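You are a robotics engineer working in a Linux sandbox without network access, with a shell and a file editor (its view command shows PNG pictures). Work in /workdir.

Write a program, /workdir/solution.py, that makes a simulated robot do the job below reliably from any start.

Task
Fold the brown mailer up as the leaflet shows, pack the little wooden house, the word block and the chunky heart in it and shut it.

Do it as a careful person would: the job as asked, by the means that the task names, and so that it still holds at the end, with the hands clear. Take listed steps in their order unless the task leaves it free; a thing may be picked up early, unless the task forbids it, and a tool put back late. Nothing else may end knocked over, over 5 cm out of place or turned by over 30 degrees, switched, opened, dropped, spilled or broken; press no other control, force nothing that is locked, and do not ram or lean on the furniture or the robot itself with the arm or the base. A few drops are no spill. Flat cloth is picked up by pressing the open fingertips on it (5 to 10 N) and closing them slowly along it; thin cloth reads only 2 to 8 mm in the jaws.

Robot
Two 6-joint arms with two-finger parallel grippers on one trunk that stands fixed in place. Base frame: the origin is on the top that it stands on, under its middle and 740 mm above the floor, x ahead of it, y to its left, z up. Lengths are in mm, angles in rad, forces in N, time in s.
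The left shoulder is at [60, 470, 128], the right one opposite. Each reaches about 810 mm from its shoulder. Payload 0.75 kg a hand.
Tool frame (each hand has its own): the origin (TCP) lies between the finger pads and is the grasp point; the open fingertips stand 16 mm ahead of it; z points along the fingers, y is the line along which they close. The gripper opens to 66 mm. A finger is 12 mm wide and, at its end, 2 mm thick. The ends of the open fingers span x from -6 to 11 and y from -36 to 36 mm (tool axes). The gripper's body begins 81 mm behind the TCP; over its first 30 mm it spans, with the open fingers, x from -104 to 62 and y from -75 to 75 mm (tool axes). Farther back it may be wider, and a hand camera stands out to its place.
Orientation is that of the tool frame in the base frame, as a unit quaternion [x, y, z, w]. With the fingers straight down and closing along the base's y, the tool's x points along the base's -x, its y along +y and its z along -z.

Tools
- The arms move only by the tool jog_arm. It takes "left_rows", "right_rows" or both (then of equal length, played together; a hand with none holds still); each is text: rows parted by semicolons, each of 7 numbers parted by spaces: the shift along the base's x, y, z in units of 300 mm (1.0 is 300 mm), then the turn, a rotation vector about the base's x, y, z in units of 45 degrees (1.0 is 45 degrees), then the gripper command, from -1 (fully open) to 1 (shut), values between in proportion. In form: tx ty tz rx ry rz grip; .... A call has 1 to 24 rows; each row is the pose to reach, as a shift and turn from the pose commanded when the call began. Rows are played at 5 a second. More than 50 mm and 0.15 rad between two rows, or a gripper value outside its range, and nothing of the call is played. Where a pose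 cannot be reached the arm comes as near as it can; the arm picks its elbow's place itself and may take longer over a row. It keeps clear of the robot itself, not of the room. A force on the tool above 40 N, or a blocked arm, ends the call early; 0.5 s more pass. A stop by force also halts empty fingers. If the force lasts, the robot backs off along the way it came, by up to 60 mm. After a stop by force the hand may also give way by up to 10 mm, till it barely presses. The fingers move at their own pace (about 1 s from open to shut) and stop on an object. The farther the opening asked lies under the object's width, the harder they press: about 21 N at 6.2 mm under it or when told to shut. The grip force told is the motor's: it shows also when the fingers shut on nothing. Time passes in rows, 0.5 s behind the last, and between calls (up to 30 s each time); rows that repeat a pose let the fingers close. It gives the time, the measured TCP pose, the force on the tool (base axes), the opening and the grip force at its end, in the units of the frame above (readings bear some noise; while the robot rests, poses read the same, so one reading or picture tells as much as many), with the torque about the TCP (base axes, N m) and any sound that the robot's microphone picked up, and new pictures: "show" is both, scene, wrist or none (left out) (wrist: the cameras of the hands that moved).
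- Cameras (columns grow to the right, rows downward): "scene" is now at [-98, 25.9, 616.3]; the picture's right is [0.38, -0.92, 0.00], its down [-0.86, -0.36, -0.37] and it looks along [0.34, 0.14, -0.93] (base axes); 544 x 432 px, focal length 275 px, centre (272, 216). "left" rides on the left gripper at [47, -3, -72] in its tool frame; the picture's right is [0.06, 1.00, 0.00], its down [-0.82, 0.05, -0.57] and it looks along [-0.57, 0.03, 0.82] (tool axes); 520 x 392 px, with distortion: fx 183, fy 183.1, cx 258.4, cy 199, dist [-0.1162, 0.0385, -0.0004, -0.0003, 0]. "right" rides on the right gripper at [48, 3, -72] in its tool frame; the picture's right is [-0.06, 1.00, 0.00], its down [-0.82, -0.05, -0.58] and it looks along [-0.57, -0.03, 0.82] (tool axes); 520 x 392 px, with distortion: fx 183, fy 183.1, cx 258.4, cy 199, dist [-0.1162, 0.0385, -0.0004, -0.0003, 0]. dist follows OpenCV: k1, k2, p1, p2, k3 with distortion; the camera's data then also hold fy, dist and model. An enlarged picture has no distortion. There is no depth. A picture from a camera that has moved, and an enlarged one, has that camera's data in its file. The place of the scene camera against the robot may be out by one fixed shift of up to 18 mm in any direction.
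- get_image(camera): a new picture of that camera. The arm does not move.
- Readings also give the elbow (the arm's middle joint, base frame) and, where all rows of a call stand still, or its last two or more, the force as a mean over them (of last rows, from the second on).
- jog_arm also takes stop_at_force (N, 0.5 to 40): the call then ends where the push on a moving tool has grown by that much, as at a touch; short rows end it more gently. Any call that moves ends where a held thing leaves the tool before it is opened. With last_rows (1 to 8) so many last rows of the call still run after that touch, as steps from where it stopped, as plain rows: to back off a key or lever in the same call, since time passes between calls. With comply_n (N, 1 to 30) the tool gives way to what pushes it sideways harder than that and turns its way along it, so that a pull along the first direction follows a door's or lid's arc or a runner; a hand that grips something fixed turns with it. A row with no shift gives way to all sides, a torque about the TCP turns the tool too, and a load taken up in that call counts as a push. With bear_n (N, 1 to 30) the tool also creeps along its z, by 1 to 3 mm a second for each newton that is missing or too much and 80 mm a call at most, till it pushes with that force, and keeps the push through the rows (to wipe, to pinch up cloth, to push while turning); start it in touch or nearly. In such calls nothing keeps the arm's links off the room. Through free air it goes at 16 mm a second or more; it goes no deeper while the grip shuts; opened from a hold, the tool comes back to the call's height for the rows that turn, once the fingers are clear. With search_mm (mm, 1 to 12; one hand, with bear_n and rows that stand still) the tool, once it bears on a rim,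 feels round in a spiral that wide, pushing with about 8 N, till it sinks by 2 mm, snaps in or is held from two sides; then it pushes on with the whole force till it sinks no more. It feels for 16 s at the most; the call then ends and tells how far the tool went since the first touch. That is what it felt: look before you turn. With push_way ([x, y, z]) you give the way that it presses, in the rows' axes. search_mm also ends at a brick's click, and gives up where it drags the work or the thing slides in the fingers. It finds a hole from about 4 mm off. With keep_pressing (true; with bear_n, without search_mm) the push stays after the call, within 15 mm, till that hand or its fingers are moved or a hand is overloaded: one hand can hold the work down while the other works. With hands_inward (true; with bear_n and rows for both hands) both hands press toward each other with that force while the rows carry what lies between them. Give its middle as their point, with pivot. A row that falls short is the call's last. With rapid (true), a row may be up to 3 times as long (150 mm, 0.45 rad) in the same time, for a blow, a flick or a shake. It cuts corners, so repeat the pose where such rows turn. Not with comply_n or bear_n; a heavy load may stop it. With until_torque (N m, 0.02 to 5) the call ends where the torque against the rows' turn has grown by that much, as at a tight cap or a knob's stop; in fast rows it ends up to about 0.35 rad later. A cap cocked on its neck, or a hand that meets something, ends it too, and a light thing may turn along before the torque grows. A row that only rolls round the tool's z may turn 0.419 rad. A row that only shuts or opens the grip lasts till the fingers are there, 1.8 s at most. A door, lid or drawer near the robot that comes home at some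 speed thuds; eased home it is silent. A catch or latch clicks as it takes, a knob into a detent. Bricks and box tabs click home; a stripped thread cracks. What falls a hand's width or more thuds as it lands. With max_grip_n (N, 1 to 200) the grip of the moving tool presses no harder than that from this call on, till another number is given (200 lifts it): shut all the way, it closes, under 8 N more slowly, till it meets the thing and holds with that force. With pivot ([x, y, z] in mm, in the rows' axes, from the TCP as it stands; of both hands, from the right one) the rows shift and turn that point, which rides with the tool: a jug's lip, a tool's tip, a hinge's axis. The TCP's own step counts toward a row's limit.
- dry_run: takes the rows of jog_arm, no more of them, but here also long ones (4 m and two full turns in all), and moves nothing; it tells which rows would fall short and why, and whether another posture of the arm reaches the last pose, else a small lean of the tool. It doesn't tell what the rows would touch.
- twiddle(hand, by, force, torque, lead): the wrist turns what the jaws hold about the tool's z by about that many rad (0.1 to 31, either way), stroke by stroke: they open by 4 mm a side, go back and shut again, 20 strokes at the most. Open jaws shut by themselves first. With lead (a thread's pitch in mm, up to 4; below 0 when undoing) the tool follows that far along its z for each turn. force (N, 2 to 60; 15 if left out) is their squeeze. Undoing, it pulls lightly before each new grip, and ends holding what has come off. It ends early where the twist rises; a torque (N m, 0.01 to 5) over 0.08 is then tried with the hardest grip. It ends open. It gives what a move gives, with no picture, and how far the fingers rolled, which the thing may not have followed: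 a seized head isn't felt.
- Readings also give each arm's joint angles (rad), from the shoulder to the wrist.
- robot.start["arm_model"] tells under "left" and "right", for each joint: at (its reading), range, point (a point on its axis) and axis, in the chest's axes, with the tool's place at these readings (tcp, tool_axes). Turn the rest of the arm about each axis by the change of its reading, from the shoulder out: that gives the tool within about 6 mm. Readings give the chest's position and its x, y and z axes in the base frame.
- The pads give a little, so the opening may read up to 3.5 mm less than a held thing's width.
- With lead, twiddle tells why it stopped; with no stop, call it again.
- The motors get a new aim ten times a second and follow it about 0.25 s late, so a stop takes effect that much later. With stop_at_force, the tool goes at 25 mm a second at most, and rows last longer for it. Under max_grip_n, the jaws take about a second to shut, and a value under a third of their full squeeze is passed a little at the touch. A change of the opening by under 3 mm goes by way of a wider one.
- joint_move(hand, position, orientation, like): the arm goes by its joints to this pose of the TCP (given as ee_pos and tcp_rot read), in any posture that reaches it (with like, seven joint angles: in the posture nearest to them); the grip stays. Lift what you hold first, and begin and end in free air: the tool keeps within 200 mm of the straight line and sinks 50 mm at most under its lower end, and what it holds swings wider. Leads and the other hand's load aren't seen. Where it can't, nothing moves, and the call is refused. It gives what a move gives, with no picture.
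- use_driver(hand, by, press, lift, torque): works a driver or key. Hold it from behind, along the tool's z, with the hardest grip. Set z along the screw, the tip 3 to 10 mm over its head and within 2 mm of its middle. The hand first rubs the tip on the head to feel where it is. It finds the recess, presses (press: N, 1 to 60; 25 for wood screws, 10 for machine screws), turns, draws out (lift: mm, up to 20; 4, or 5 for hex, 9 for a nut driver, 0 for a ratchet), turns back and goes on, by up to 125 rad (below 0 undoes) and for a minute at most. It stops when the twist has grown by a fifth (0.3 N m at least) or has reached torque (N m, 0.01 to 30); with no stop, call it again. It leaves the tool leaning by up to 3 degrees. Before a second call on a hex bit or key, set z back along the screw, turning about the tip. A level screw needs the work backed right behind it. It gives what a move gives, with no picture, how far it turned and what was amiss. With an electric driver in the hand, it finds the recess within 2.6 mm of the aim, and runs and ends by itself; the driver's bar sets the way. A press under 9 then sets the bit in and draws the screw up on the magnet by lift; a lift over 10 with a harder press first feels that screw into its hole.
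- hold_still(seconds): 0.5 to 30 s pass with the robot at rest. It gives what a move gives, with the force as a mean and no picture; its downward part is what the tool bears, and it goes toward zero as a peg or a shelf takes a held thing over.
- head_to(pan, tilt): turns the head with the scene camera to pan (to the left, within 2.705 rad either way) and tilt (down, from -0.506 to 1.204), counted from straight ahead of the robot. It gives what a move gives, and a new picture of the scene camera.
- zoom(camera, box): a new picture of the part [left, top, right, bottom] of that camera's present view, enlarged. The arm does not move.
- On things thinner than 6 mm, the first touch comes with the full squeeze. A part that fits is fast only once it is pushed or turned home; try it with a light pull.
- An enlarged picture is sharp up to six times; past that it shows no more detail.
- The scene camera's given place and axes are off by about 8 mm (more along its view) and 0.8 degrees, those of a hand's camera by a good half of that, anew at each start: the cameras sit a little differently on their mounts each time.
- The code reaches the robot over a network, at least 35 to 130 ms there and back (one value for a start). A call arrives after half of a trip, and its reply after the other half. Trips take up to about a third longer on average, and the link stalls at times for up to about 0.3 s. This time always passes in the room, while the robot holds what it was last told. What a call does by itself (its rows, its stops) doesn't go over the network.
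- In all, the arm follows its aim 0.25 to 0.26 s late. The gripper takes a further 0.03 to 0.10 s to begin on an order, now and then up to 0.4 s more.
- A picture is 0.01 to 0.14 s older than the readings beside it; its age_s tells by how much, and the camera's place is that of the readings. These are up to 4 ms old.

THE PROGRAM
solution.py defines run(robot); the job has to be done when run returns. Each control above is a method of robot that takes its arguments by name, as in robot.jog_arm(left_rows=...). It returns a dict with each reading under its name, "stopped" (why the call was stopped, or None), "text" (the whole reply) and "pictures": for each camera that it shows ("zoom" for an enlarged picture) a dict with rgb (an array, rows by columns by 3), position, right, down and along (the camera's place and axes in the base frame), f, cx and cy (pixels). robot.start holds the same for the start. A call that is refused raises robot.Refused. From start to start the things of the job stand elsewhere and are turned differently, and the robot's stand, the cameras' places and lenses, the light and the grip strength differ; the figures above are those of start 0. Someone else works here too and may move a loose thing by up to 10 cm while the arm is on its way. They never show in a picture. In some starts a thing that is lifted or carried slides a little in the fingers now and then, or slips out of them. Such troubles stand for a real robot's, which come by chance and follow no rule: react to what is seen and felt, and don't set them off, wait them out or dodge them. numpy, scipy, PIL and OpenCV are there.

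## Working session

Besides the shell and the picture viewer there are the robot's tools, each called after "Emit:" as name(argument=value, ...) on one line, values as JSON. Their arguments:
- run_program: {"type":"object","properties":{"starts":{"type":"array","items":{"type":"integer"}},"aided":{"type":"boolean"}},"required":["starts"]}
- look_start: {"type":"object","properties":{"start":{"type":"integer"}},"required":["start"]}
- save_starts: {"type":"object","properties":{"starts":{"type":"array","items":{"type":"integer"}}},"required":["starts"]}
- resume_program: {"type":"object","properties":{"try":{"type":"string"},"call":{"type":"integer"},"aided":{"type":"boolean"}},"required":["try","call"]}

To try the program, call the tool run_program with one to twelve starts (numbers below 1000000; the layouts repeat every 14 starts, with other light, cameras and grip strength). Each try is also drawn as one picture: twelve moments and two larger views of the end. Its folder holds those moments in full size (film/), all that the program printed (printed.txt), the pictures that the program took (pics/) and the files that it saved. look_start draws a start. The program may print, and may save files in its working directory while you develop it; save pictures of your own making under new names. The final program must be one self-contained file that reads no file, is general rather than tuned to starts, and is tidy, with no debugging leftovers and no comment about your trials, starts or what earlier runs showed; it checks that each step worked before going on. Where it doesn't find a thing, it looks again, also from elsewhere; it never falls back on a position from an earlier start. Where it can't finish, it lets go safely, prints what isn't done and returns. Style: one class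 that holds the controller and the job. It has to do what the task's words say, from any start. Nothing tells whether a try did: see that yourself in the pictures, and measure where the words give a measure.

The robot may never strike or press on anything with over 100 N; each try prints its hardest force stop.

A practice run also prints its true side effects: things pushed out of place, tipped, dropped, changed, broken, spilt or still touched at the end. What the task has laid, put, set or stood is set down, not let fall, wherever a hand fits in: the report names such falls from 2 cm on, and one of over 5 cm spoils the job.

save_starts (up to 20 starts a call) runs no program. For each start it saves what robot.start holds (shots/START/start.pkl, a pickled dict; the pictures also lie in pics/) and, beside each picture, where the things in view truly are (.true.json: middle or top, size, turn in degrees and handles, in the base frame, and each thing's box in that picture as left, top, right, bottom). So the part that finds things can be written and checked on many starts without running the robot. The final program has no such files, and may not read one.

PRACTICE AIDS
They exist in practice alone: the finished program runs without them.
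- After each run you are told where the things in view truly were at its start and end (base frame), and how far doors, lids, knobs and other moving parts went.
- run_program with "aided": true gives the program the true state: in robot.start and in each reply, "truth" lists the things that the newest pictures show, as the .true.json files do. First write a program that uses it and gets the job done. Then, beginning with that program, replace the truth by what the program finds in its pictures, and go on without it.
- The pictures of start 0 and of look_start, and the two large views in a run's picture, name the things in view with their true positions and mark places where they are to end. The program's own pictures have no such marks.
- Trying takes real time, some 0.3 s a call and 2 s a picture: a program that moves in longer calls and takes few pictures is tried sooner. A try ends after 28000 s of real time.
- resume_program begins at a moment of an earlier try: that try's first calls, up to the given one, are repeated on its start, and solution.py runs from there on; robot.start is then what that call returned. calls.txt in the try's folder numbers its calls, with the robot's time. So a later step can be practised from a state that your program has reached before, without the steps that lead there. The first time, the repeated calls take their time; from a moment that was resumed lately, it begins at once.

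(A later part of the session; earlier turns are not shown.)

```bash
cd /workdir; ls; wc -l src/*
```

```text
an.py
an2.py
base.py
cal0.py
e.py
e2.py
e_.py
ed.py
fit0.py
fit_013_start1.pkl
fit_013_start15.pkl
fr0.py
fr1.py
geo.py
k1.txt
k2.txt
kin.py
last.sh
lay.py
mk.sh
mont.py
pics
rect.py
runs
shots
solution.py
src
src_bak_053
src_bak_054
start0
t.py
t2.py
trk.py
v
why.py
  106 src/dev.py
  225 src/p0.py
  218 src/p1.py
  191 src/p2.py
  164 src/p2b.py
   68 src/p2c.py
  468 src/p3.py
  106 src/p4.py
  140 src/p5.py
   94 src/p6.py
    3 src/x.py
 1783 total
```

```bash
cd /workdir; cat src/p0* src/p1*
```

```text
"""Folds the brown mailer, packs the three things in it and shuts it.

Lengths are in mm. Poses are 4 x 4 matrices. A hand's pose has the tool's axes and lies midway
between the ends of the fingers. The mailer's frame lies under the middle of its floor, with
y towards the lid. Its panels are described on the flat blank, and their angles are in degrees.
"""
import collections
import contextlib
import itertools
import math

import cv2
import numpy as np
from scipy.ndimage import gaussian_filter, map_coordinates, maximum_filter
from scipy.optimize import least_squares
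from scipy.spatial.distance import cdist

HANDS = {'left': 1, 'right': -1}
JOINTS = [0, 1, 3, 4, 5, 6]
JOINT_PLAY = np.array([2.8, 8.5, 7.5, 3, 4.5, 2.8]) / 1e3
JOINT_PLAY_BY_LOAD = np.array([0, 10, 0, 0, 0, 0]) / 1e6
JOINT_SAG_BY_LOAD = np.array([0, 25, 12, 85, 70, 0]) / 1e6
JOINT_STIFFNESS = np.array([80, 400, 350, 30, 55, 15]) * 1e3
HAND_BOXES = (((-26, 26), (-32, 32), (-97, -66)), ((-20, 20), (-75, 75), (-127, -97)), ((35, 62), (-14, 14), (-101, -76)),
              ((-104, -60), (-22, 22), (-151, -101)), ((-32, 32), (-32, 32), (-240, -127)))
HAND_GRAIN = 10
HAND_BODY = np.array([point for box in HAND_BOXES for point in itertools.product(
    *(np.linspace(low + HAND_GRAIN, high - HAND_GRAIN, (high - low) // 19) for low, high in box))])
MAST_LEAN = np.array([-0.15, 0.0])
MAST_RADIUS = 35
FINGER_END = 16
JAW = 66
CARD = 3
UP = np.array([0.0, 0.0, 1.0])
SIDES = (1, -1)
FRONT, BACK = -1, 1
FRONT_WALL, BACK_WALL = ('wall', FRONT), ('wall', BACK)


def vec(*values):
    return np.array(values, float)


def unit(v):
    v = np.asarray(v, float)
    return v / np.linalg.norm(v, axis=-1, keepdims=True)


def rigid(point=(0, 0, 0), rotvec=(0, 0, 0)):
    pose = np.eye(4)
    pose[:3, :3] = cv2.Rodrigues(np.asarray(rotvec, float))[0]
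    pose[:3, 3] = point
    return pose


def turn(axis, angle, point=(0, 0, 0)):
    pose = rigid(rotvec=np.asarray(axis) * angle)
    pose[:3, 3] = point - pose[:3, :3] @ point
    return pose


def apply(pose, points):
    return np.asarray(points, float) @ pose[:3, :3].T + pose[:3, 3]


def between(start, end):
    """The shift and the rotation vector that lead from one pose to another."""
    rotation = end[:3, :3] @ start[:3, :3].T
    angle = math.acos(np.clip((np.trace(rotation) - 1) / 2, -1, 1))
    skew = (rotation - rotation.T)[[2, 0, 1], [1, 2, 0]] / 2
    rotvec = skew / np.sinc(angle / np.pi) if angle < 3 else cv2.Rodrigues(rotation)[0].ravel()
    return np.r_[end[:3, 3] - start[:3, 3], rotvec]


def shifted(pose, shift, rotvec=(0, 0, 0)):
    result = rigid(rotvec=rotvec) @ pose
    result[:3, 3] = pose[:3, 3] + shift
    return result


def heading(pose):
    return math.atan2(pose[1, 0], pose[0, 0])


def tool(point, along, closing):
    """The pose of a hand whose fingers point along one direction and close along another."""
    z = unit(along)
    y = unit(closing - z * (z @ closing))
    return np.vstack([np.column_stack([np.cross(y, z), y, z, point]), [0, 0, 0, 1]])


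def project(camera, points):
    local = (points - camera['position']) @ np.array([camera[k] for k in ('right', 'down', 'along')]).T
    x, y = np.moveaxis(local[..., :2] / np.maximum(local[..., 2:], 1), -1, 0)
    k1, k2, p1, p2, k3 = camera.get('dist', np.zeros(5))
    r2 = np.minimum(x * x + y * y, 9)
    k = 1 + r2 * (k1 + r2 * (k2 + r2 * k3))
    return np.stack([camera['cx'] + camera['f'] * (x * k + 2 * p1 * x * y + p2 * (r2 + 2 * x * x)),
                     camera['cy'] + camera.get('fy', camera['f']) * (y * k + p1 * (r2 + 2 * y * y) + 2 * p2 * x * y)], -1)


def carried(camera, motion):
    """The camera after a rigid motion."""
    axes = {k: motion[:3, :3] @ camera[k] for k in ('right', 'down', 'along')}
    return {**camera, **axes, 'position': apply(motion, camera['position'])}


def peak(profiles, steps, span):
    """Where each profile has its highest peak, near ones preferred, and how high that is."""
    best = np.clip((profiles * np.exp(-0.5 * (steps / span) ** 2)).argmax(1), 1, len(steps) - 2)
    before, height, after = (profiles[np.arange(len(best)), best + k] for k in (-1, 0, 1))
    fraction = np.clip(0.5 * (before - after) / (before - 2 * height + after - 1e-9), -1, 1)
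    return steps[best] + (steps[1] - steps[0]) * fraction, height


def convex(points):
    """The convex figure round some points: the outward normals of its sides and how far out these lie."""
    hull = cv2.convexHull(np.float32(points))[:, 0].astype(float)
    normals = unit(np.roll(hull, -1, 0) - hull)[:, ::-1] * (1, -1)
    return normals, (normals * hull).sum(1)


def outside(figure, points):
    """How far points lie outside a convex figure, seen from above."""
    return (points[..., :2] @ figure[0].T - figure[1]).max(-1)


def mirrored(half):
    return half + [(-x, y) for x, y in half[::-1]]


def blank_panels():
    """Each panel's parent, a point on its crease, the way out from the crease and its outline."""
    def band(x0, y0, x1, y1):
        return [(x0, -y0), (x1, -y1), (x1, y1), (x0, y0)]

    wall = [(87.4, 52.5), (87.4, 109.7)]
    notch = [(10.8, 109.7), (9.4, 104.2), (5.4, 100.2), (1, 98.8)]
    ear = [(87.4, 55.7), (131.5, 55.7), (135.4, 59.6), (135.4, 91.8), (111, 106), (87.4, 107.5)]
    wing = [(79.5, 112.5), (87, 113.5), (103, 122), (114, 135), (126.7, 156), (126.7, 187.5), (79.5, 204)]
    panels = {
        'floor': (None, (0, 0), (0, 0), band(-90.7, 52.5, 90.7, 52.5)),
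        ('wall', FRONT): ('floor', (0, -52.5), (0, -1), [(x, -y) for x, y in mirrored(wall + notch)]),
        ('wall', BACK): ('floor', (0, 52.5), (0, 1), mirrored(wall)),
        'lid': (('wall', BACK), (0, 109.7), (0, 1), mirrored([(79.5, 109.7), (79.5, 210.8)])),
        'tuck': ('lid', (0, 210.8), (0, 1),
                 mirrored([(74.3, 210.8), (74.3, 238), (71, 250), (62.5, 258.3), (51, 261.4)]))}
    for s in SIDES:
        for name, parent, x, outline in (
                (('outer', s), 'floor', 90.7, band(90.7, 54.2, 147.8, 54.2)),
                (('top', s), ('outer', s), 147.8, band(147.8, 49.8, 154.4, 49.8)),
                (('inner', s), ('top', s), 154.4, band(154.4, 49.4, 208.8, 47)),
                (('ear', s, FRONT), ('wall', FRONT), 87.4, [(x, -y) for x, y in ear]),
                (('ear', s, BACK), ('wall', BACK), 87.4, ear),
                (('wing', s), 'lid', 79.5, wing)):
            panels[name] = (parent, (s * x, 0), (s, 0), [(s * x, y) for x, y in outline])
    result = {}
    for name, (parent, crease, out, outline) in panels.items():
        outline = np.array(outline, float)
        if cv2.contourArea(outline.astype(np.float32), True) < 0:
            outline = outline[::-1]
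        result[name] = {'parent': parent, 'crease': vec(*crease, CARD / 2), 'out': vec(*out, 0), 'outline': outline,
                        'axis': np.cross(vec(*out, 0), UP), 'figure': convex(outline)}
    return result


PANELS = blank_panels()


def flap(side, outer, roll):
    """The angles of a side flap's three creases."""
    return {('outer', side): outer, ('top', side): roll / 2, ('inner', side): roll / 2}


def contains(outline, points):
    """Which of the points lie in a polygon."""
    a, b = outline, np.roll(outline, -1, 0)
    x, y = points[:, :1], points[:, 1:2]
    crosses = (a[:, 1] > y) != (b[:, 1] > y)
    return (crosses & (x < a[:, 0] + (y - a[:, 1]) * (b[:, 0] - a[:, 0]) / (b[:, 1] - a[:, 1] + 1e-9))).sum(1) % 2 == 1


def blank_edges(step=4):
    """Points along the cut edges of the flat blank: panel, point, outward normal, is it a crease."""
    slots = [np.array([(81.5, 16.5), (81.5, 38.6), (86.2, 38.6), (86.2, 16.5)])[::sx * sy] * (sx, sy)
             for sx in SIDES for sy in SIDES]
    rings = [(name, panel['outline']) for name, panel in PANELS.items()] + [('floor', slot) for slot in slots]
    names, points, normals = [], [], []
    for name, ring in rings:
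        for a, b in zip(ring, np.roll(ring, -1, 0)):
            length = np.linalg.norm(b - a)
            count = int(length / step) if length > 6 else 0
            for t in (np.arange(count) + 0.5) / max(count, 1):
                names.append(list(PANELS).index(name))
                points.append([*(a + (b - a) * t), CARD])
                normals.append([(b - a)[1] / length, (a - b)[0] / length, 0])
    names, points, normals = np.array(names), np.array(points), np.array(normals)
    beyond = (points + 0.3 * normals)[:, :2]
    joined = np.any([contains(p['outline'], beyond) & (names != i) for i, p in enumerate(PANELS.values())], 0)
    return names, points, normals, joined, (normals * np.array([p['out'] for p in PANELS.values()])[names]).sum(1) < -0.99


EDGE_PANEL, EDGE_POINT, EDGE_NORMAL, EDGE_JOINED, EDGE_CREASE = blank_edges()

# The things to pack, seen from above and gripped along x: the outline, dark marks, the mix of red, green
# and blue in which each stands out, and its place in the mailer.
THING_HEIGHT = 16
THINGS = {
    'chunky heart': {
        'outline': np.array(mirrored([(0.5, -22.5), (21.5, 1), (25, 10), (21.3, 19), (12.3, 22.5), (4.6, 20), (0.5, 14)]))[:, ::-1],
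        'marks': [], 'colour': vec(1, -1.7, 0.7), 'slot': vec(2, -12)},
    'little wooden house': {
        'outline': np.array(mirrored([(19, -28), (19, 9.5), (0.5, 28)])),
        'marks': [mirrored([(5, -26.5), (5, -9)]), mirrored([(6, 1), (6, 13)])], 'colour': vec(0.2, -0.4, 0.8), 'slot': vec(-47, 13)},
    'word block': {
        'outline': np.array(mirrored([(17, -30), (17, 18), (8.5, 30)])),
        'marks': [], 'colour': vec(-0.7, 0, 0.7), 'slot': vec(49, 13)}}
TRAY_FLOOR = 5
TRAY_TOP = 22


class Failed(Exception):
    """A step of the job could not be done."""


class MailerJob:
    """The controller of the two arms, what they know of the mailer, and the job."""

    def __init__(self, robot):
        self.robot = robot
        self.reply = robot.start
        self.model = {h: self.read_model(robot.start['arm_model'][h]) for h in HANDS}
        self.offset = {h: np.zeros(6) for h in HANDS}
        self.mount = {h: np.zeros(6) for h in (*HANDS, 'scene')}
        self.bias = {h: np.zeros(6) for h in HANDS}
        self.slack = {h: np.zeros(6) for h in HANDS}
        self.aim = {h: self.joints(h) for h in HANDS}
        self.wanted = dict(self.aim)
        self.opening = {h: JAW for h in HANDS}
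        self.view = robot.start['pictures']['scene']
        self.place = np.eye(4)
        self.angles = {name: 0.0 for name in PANELS}
        self.tray = self.tray_middle = self.void = self.leaflet = None
        self.busy = []
        self.tries = collections.Counter()

    # Kinematics

    def read_model(self, model):
        chest = vec(*self.reply['chest position'])
        end = tool(chest + model['tcp'], model['tool_axes'][2], vec(*model['tool_axes'][1]))
        return {'at': np.array(model['at'])[JOINTS], 'range': np.array(model['range'])[JOINTS],
                'point': np.array(model['point'])[JOINTS] + chest, 'axis': unit(np.array(model['axis'])[JOINTS]),
                'end': end @ rigid((0, 0, FINGER_END))}

    def forward(self, hand, q):
        """The hand's pose, the Jacobian and the joints' places."""
        model, pose, axes, points = self.model[hand], np.eye(4), [], []
        for axis, point, angle in zip(model['axis'], model['point'], q - model['at']):
            axes.append(pose[:3, :3] @ axis)
            points.append(apply(pose, point))
            pose = pose @ turn(axis, angle, point)
        pose, axes, points = pose @ model['end'], np.array(axes), np.array(points)
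        return pose, np.vstack([np.cross(axes, pose[:3, 3] - points).T, axes.T]), points

    def inverse(self, hand, pose, q):
        weight = vec(1, 1, 1, 200, 200, 200)
        for _ in range(60):
            now, jacobian, _ = self.forward(hand, q)
            error, jacobian = between(now, pose) * weight, jacobian * weight[:, None]
            if np.linalg.norm(error) < 0.05:
                break
            step = np.linalg.solve(jacobian.T @ jacobian + 25 * np.eye(6), jacobian.T @ error)
            q = q + step * min(1, 0.3 / np.abs(step).max())
        return q

    def posture(self, hand, poses):
        """How awkward a path is at best (over 1: not to be tried), and the joint angles that it begins with."""
        wrist = apply(poses[0], (0, 0, -216)) - self.model[hand]['point'][1]
        q = self.inverse(hand, poses[0], vec(-math.atan2(wrist[1], wrist[0]), 0, 1.6, 0, 1, 0))
        flipped = self.inverse(hand, poses[0], q * vec(1, 1, 1, 1, -1, 1) + vec(0, 0, 0, np.pi, 0, np.pi))
        starts = (np.array([q, flipped]) + np.pi) % (2 * np.pi) - np.pi
        return min(((self.strain(hand, poses, q), q) for q in starts), key=lambda choice: choice[0])

    def strain(self, hand, poses, q):
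        """Grows near the joints' ends, with a straight wrist or elbow, near the mast and with the elbow far out."""
        limits, bend, worst = self.model[hand]['range'], np.sign(q[4]), 0
        for pose in poses:
            q = self.inverse(hand, pose, q)
            now, _, points = self.forward(hand, q)
            body = apply(pose, HAND_BODY)
            mast = np.linalg.norm(body[:, :2] - np.outer(body[:, 2], MAST_LEAN), axis=1) - HAND_GRAIN
            margins = (np.minimum(q - limits[:, 0], limits[:, 1] - q).min() / 0.1, bend * q[4] / 0.15, q[2] / 0.35,
                       (mast.min() - MAST_RADIUS) / 20)
            worst = max(worst, 1 / max(min(margins), 1e-3), np.abs(between(now, pose)[:3]).max(),
                        (abs(points[2, 1]) - 490) / 30)
        return worst + (abs(q[3]) + abs(q[5])) / 50

    # Readings

    def read_pose(self, hand):
        x, y, z, w = self.reply[hand + '_tcp_rot']
        size = math.hypot(x, y, z)
        rotvec = vec(x, y, z) / max(size, 1e-9) * 2 * math.atan2(size, w)
        return rigid(self.reply[hand + '_ee_pos'], rotvec) @ rigid((0, 0, FINGER_END))

    def joints(self, hand):
        return self.inverse(hand, self.read_pose(hand), np.array(self.reply[hand + '_joint angles'])[JOINTS])

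    def pose(self, hand):
        """Where the hand truly is."""
        return self.forward(hand, self.joints(hand) + self.offset[hand])[0]

    def goal(self, hand):
        """Where the hand was last sent."""
        return self.forward(hand, self.wanted[hand] + self.offset[hand])[0]

    def force(self, hand):
        return vec(*self.reply[hand + '_ft_force'])

    def width(self, hand):
        return self.reply[hand + '_width']

    # Motion

    def move(self, hand, path, step=20, free=True, push=None, openings=None):
        """Leads a hand through a pose or a list of them, and its fingers through the openings.

        The joints' play is taken up in advance. A push is a force that the hand is to exert.
        """
        path = path if isinstance(path, list) else [path]
        poses, widths = [self.goal(hand)], [self.opening[hand]]
        for target, width in zip(path, widths * len(path) if openings is None else openings):
            start, change = poses[-1], between(poses[-1], target)
            count = max(1, math.ceil(max(np.linalg.norm(change[:3]) / step, np.linalg.norm(change[3:]) / 0.1)))
            poses += [shifted(start, change[:3] * i / count, change[3:] * i / count) for i in range(1, count + 1)]
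            widths += list(np.linspace(widths[-1], width, count + 1)[1:])
        self.follow(hand, self.lead(hand, poses[1:], free, push), widths[1:])
        if free:
            self.bias[hand] += 0.6 * (self.wanted[hand] - self.joints(hand))

    def follow(self, hand, aims, openings):
        """Plays a list of joint commands, in rows that are short enough."""
        rows = [np.r_[self.aim[hand], self.opening[hand]]]
        for row in np.column_stack([aims, openings]):
            change = (row - rows[-1])[:6]
            rates = np.array([self.forward(hand, q[:6])[1] @ change for q in np.linspace(rows[-1], row, 2 + int(np.abs(change).max() / 0.3))])
            count = max(np.linalg.norm(rates[:, :3], axis=1).max() / 42, np.linalg.norm(rates[:, 3:], axis=1).max() / 0.135, np.abs(change).max() / 0.14)
            rows += list(np.linspace(rows[-1], row, 2 + int(count))[1:])
        for first in range(1, len(rows), 24):
            self.play({hand: rows[first:first + 24]})

    def lead(self, hand, poses, free, push):
        """The joint commands that bring the hand to these poses."""
        aims, before = [], self.joints(hand) if free else self.wanted[hand]
        for pose in poses:
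            q = self.inverse(hand, pose, self.wanted[hand] + self.offset[hand]) - self.offset[hand]
            aims.append(self.allow_for(hand, q, q - before, push(pose) if callable(push) else push))
            before = q
        return aims

    def allow_for(self, hand, q, change, push=None):
        """The command under which the joints come to rest at q, for all their sag and play."""
        pose, jacobian, points = self.forward(hand, q)
        weights = ((points[1] + points[2]) / 2, (points[2] + points[4]) / 2, apply(pose, (0, 0, -130)))
        load = np.array([sum(np.cross(UP, weight - points[i]) @ jacobian[3:, i] for weight in weights[i // 2:])
                         for i in range(6)])
        self.slack[hand] = np.clip(self.slack[hand] + change / 0.005, -1, 1)
        self.wanted[hand] = q
        aim = q + self.bias[hand] - JOINT_SAG_BY_LOAD * load + (JOINT_PLAY + JOINT_PLAY_BY_LOAD * abs(load)) * self.slack[hand]
        return aim if push is None else aim + jacobian[:3].T @ push / JOINT_STIFFNESS

    def play(self, aims):
        """Plays one call. Each row holds a joint command and an opening."""
        rows, scale = {}, np.repeat([300, np.pi / 4], 3)
        for hand, path in aims.items():
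            start, *ends = (self.forward(hand, q[:6])[0] @ rigid((0, 0, -FINGER_END)) for q in [self.aim[hand], *path])
            rows[hand + '_rows'] = ';'.join(' '.join(f'{v:.5f}' for v in (*between(start, end) / scale, 1 - 2 * q[6] / JAW))
                                            for end, q in zip(ends, path))
            self.aim[hand], self.opening[hand] = path[-1][:6], path[-1][6]
        self.reply = self.robot.jog_arm(**rows)
        self.check_stop(aims)

    def check_stop(self, hands):
        """After a stop the robot's command is the measured pose again, and the step is over."""
        if self.reply['stopped'] or any(words in self.reply['text'] for words in ('out of reach', 'stopped in')):
            for hand in HANDS if self.reply['stopped'] else hands:
                self.aim[hand] = self.wanted[hand] = self.joints(hand)
                self.slack[hand] = np.zeros(6)
            raise Failed(self.reply['stopped'] or 'a pose was out of reach')

    def settle(self, hand, within=1.5):
        """Corrects a free hand until it is where it was sent."""
        for _ in range(3):
            if np.linalg.norm(between(self.pose(hand), self.goal(hand))[:3]) > within:
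                self.move(hand, self.goal(hand))

    def swing_to(self, hand, q):
        """Takes a hand through free air by its joints. The wrist passes its straight pose at the parking place only."""
        q, before = q - self.offset[hand], self.wanted[hand]
        self.bias[hand] = np.zeros(6)
        if q[4] * before[4] < 0:
            relay = self.relay(hand, q if q[4] < 0 else before)
            first, second = (np.r_[relay[:4], math.copysign(relay[4], end[4]), relay[5]] for end in (before, q))
            self.follow(hand, [first], [self.opening[hand]])
            self.wanted[hand] = first
            self.send(hand, second)
            before = second
        self.follow(hand, [self.allow_for(hand, q, q - before)], [self.opening[hand]])

    def relay(self, hand, q):
        """The joint angles at the parking place from which a hand can swing to q."""
        parking = self.parking(hand)
        return parking if q[4] > 0 else np.r_[parking[:3], q[3], -0.35, q[5]]

    def send(self, hand, aim):
        """Gives a joint command outright, where rows only tell the change."""
        target = self.forward(hand, aim)[0] @ rigid((0, 0, -FINGER_END))
        rotvec = between(np.eye(4), target)[3:]
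        angle = np.linalg.norm(rotvec)
        try:
            self.reply = self.robot.joint_move(
                hand=hand, position=target[:3, 3].tolist(), like=np.insert(aim, 2, 0).tolist(),
                orientation=[*(rotvec / angle * math.sin(angle / 2)).tolist(), math.cos(angle / 2)])
        except self.robot.Refused as refusal:
            self.wanted[hand] = self.joints(hand)
            raise Failed(f'the {hand} arm could not swing round') from refusal
        self.aim[hand] = aim
        self.check_stop([hand])

    def grip(self, hand, opening):
        """Moves the fingers alone. Whatever ends that call early does no harm."""
        with contextlib.suppress(Failed):
            self.play({hand: [np.r_[self.aim[hand], opening]] * 2})

    def parking(self, hand):
        side = HANDS[hand]
        return self.posture(hand, [tool(vec(270, side * 370, 200), vec(0, 0, -1), vec(0.45 * side, 1, 0))])[1]

    def park(self, hand):
        self.swing_to(hand, self.parking(hand))
        self.send(hand, self.aim[hand])
        self.busy = [other for other in self.busy if other != hand]
```

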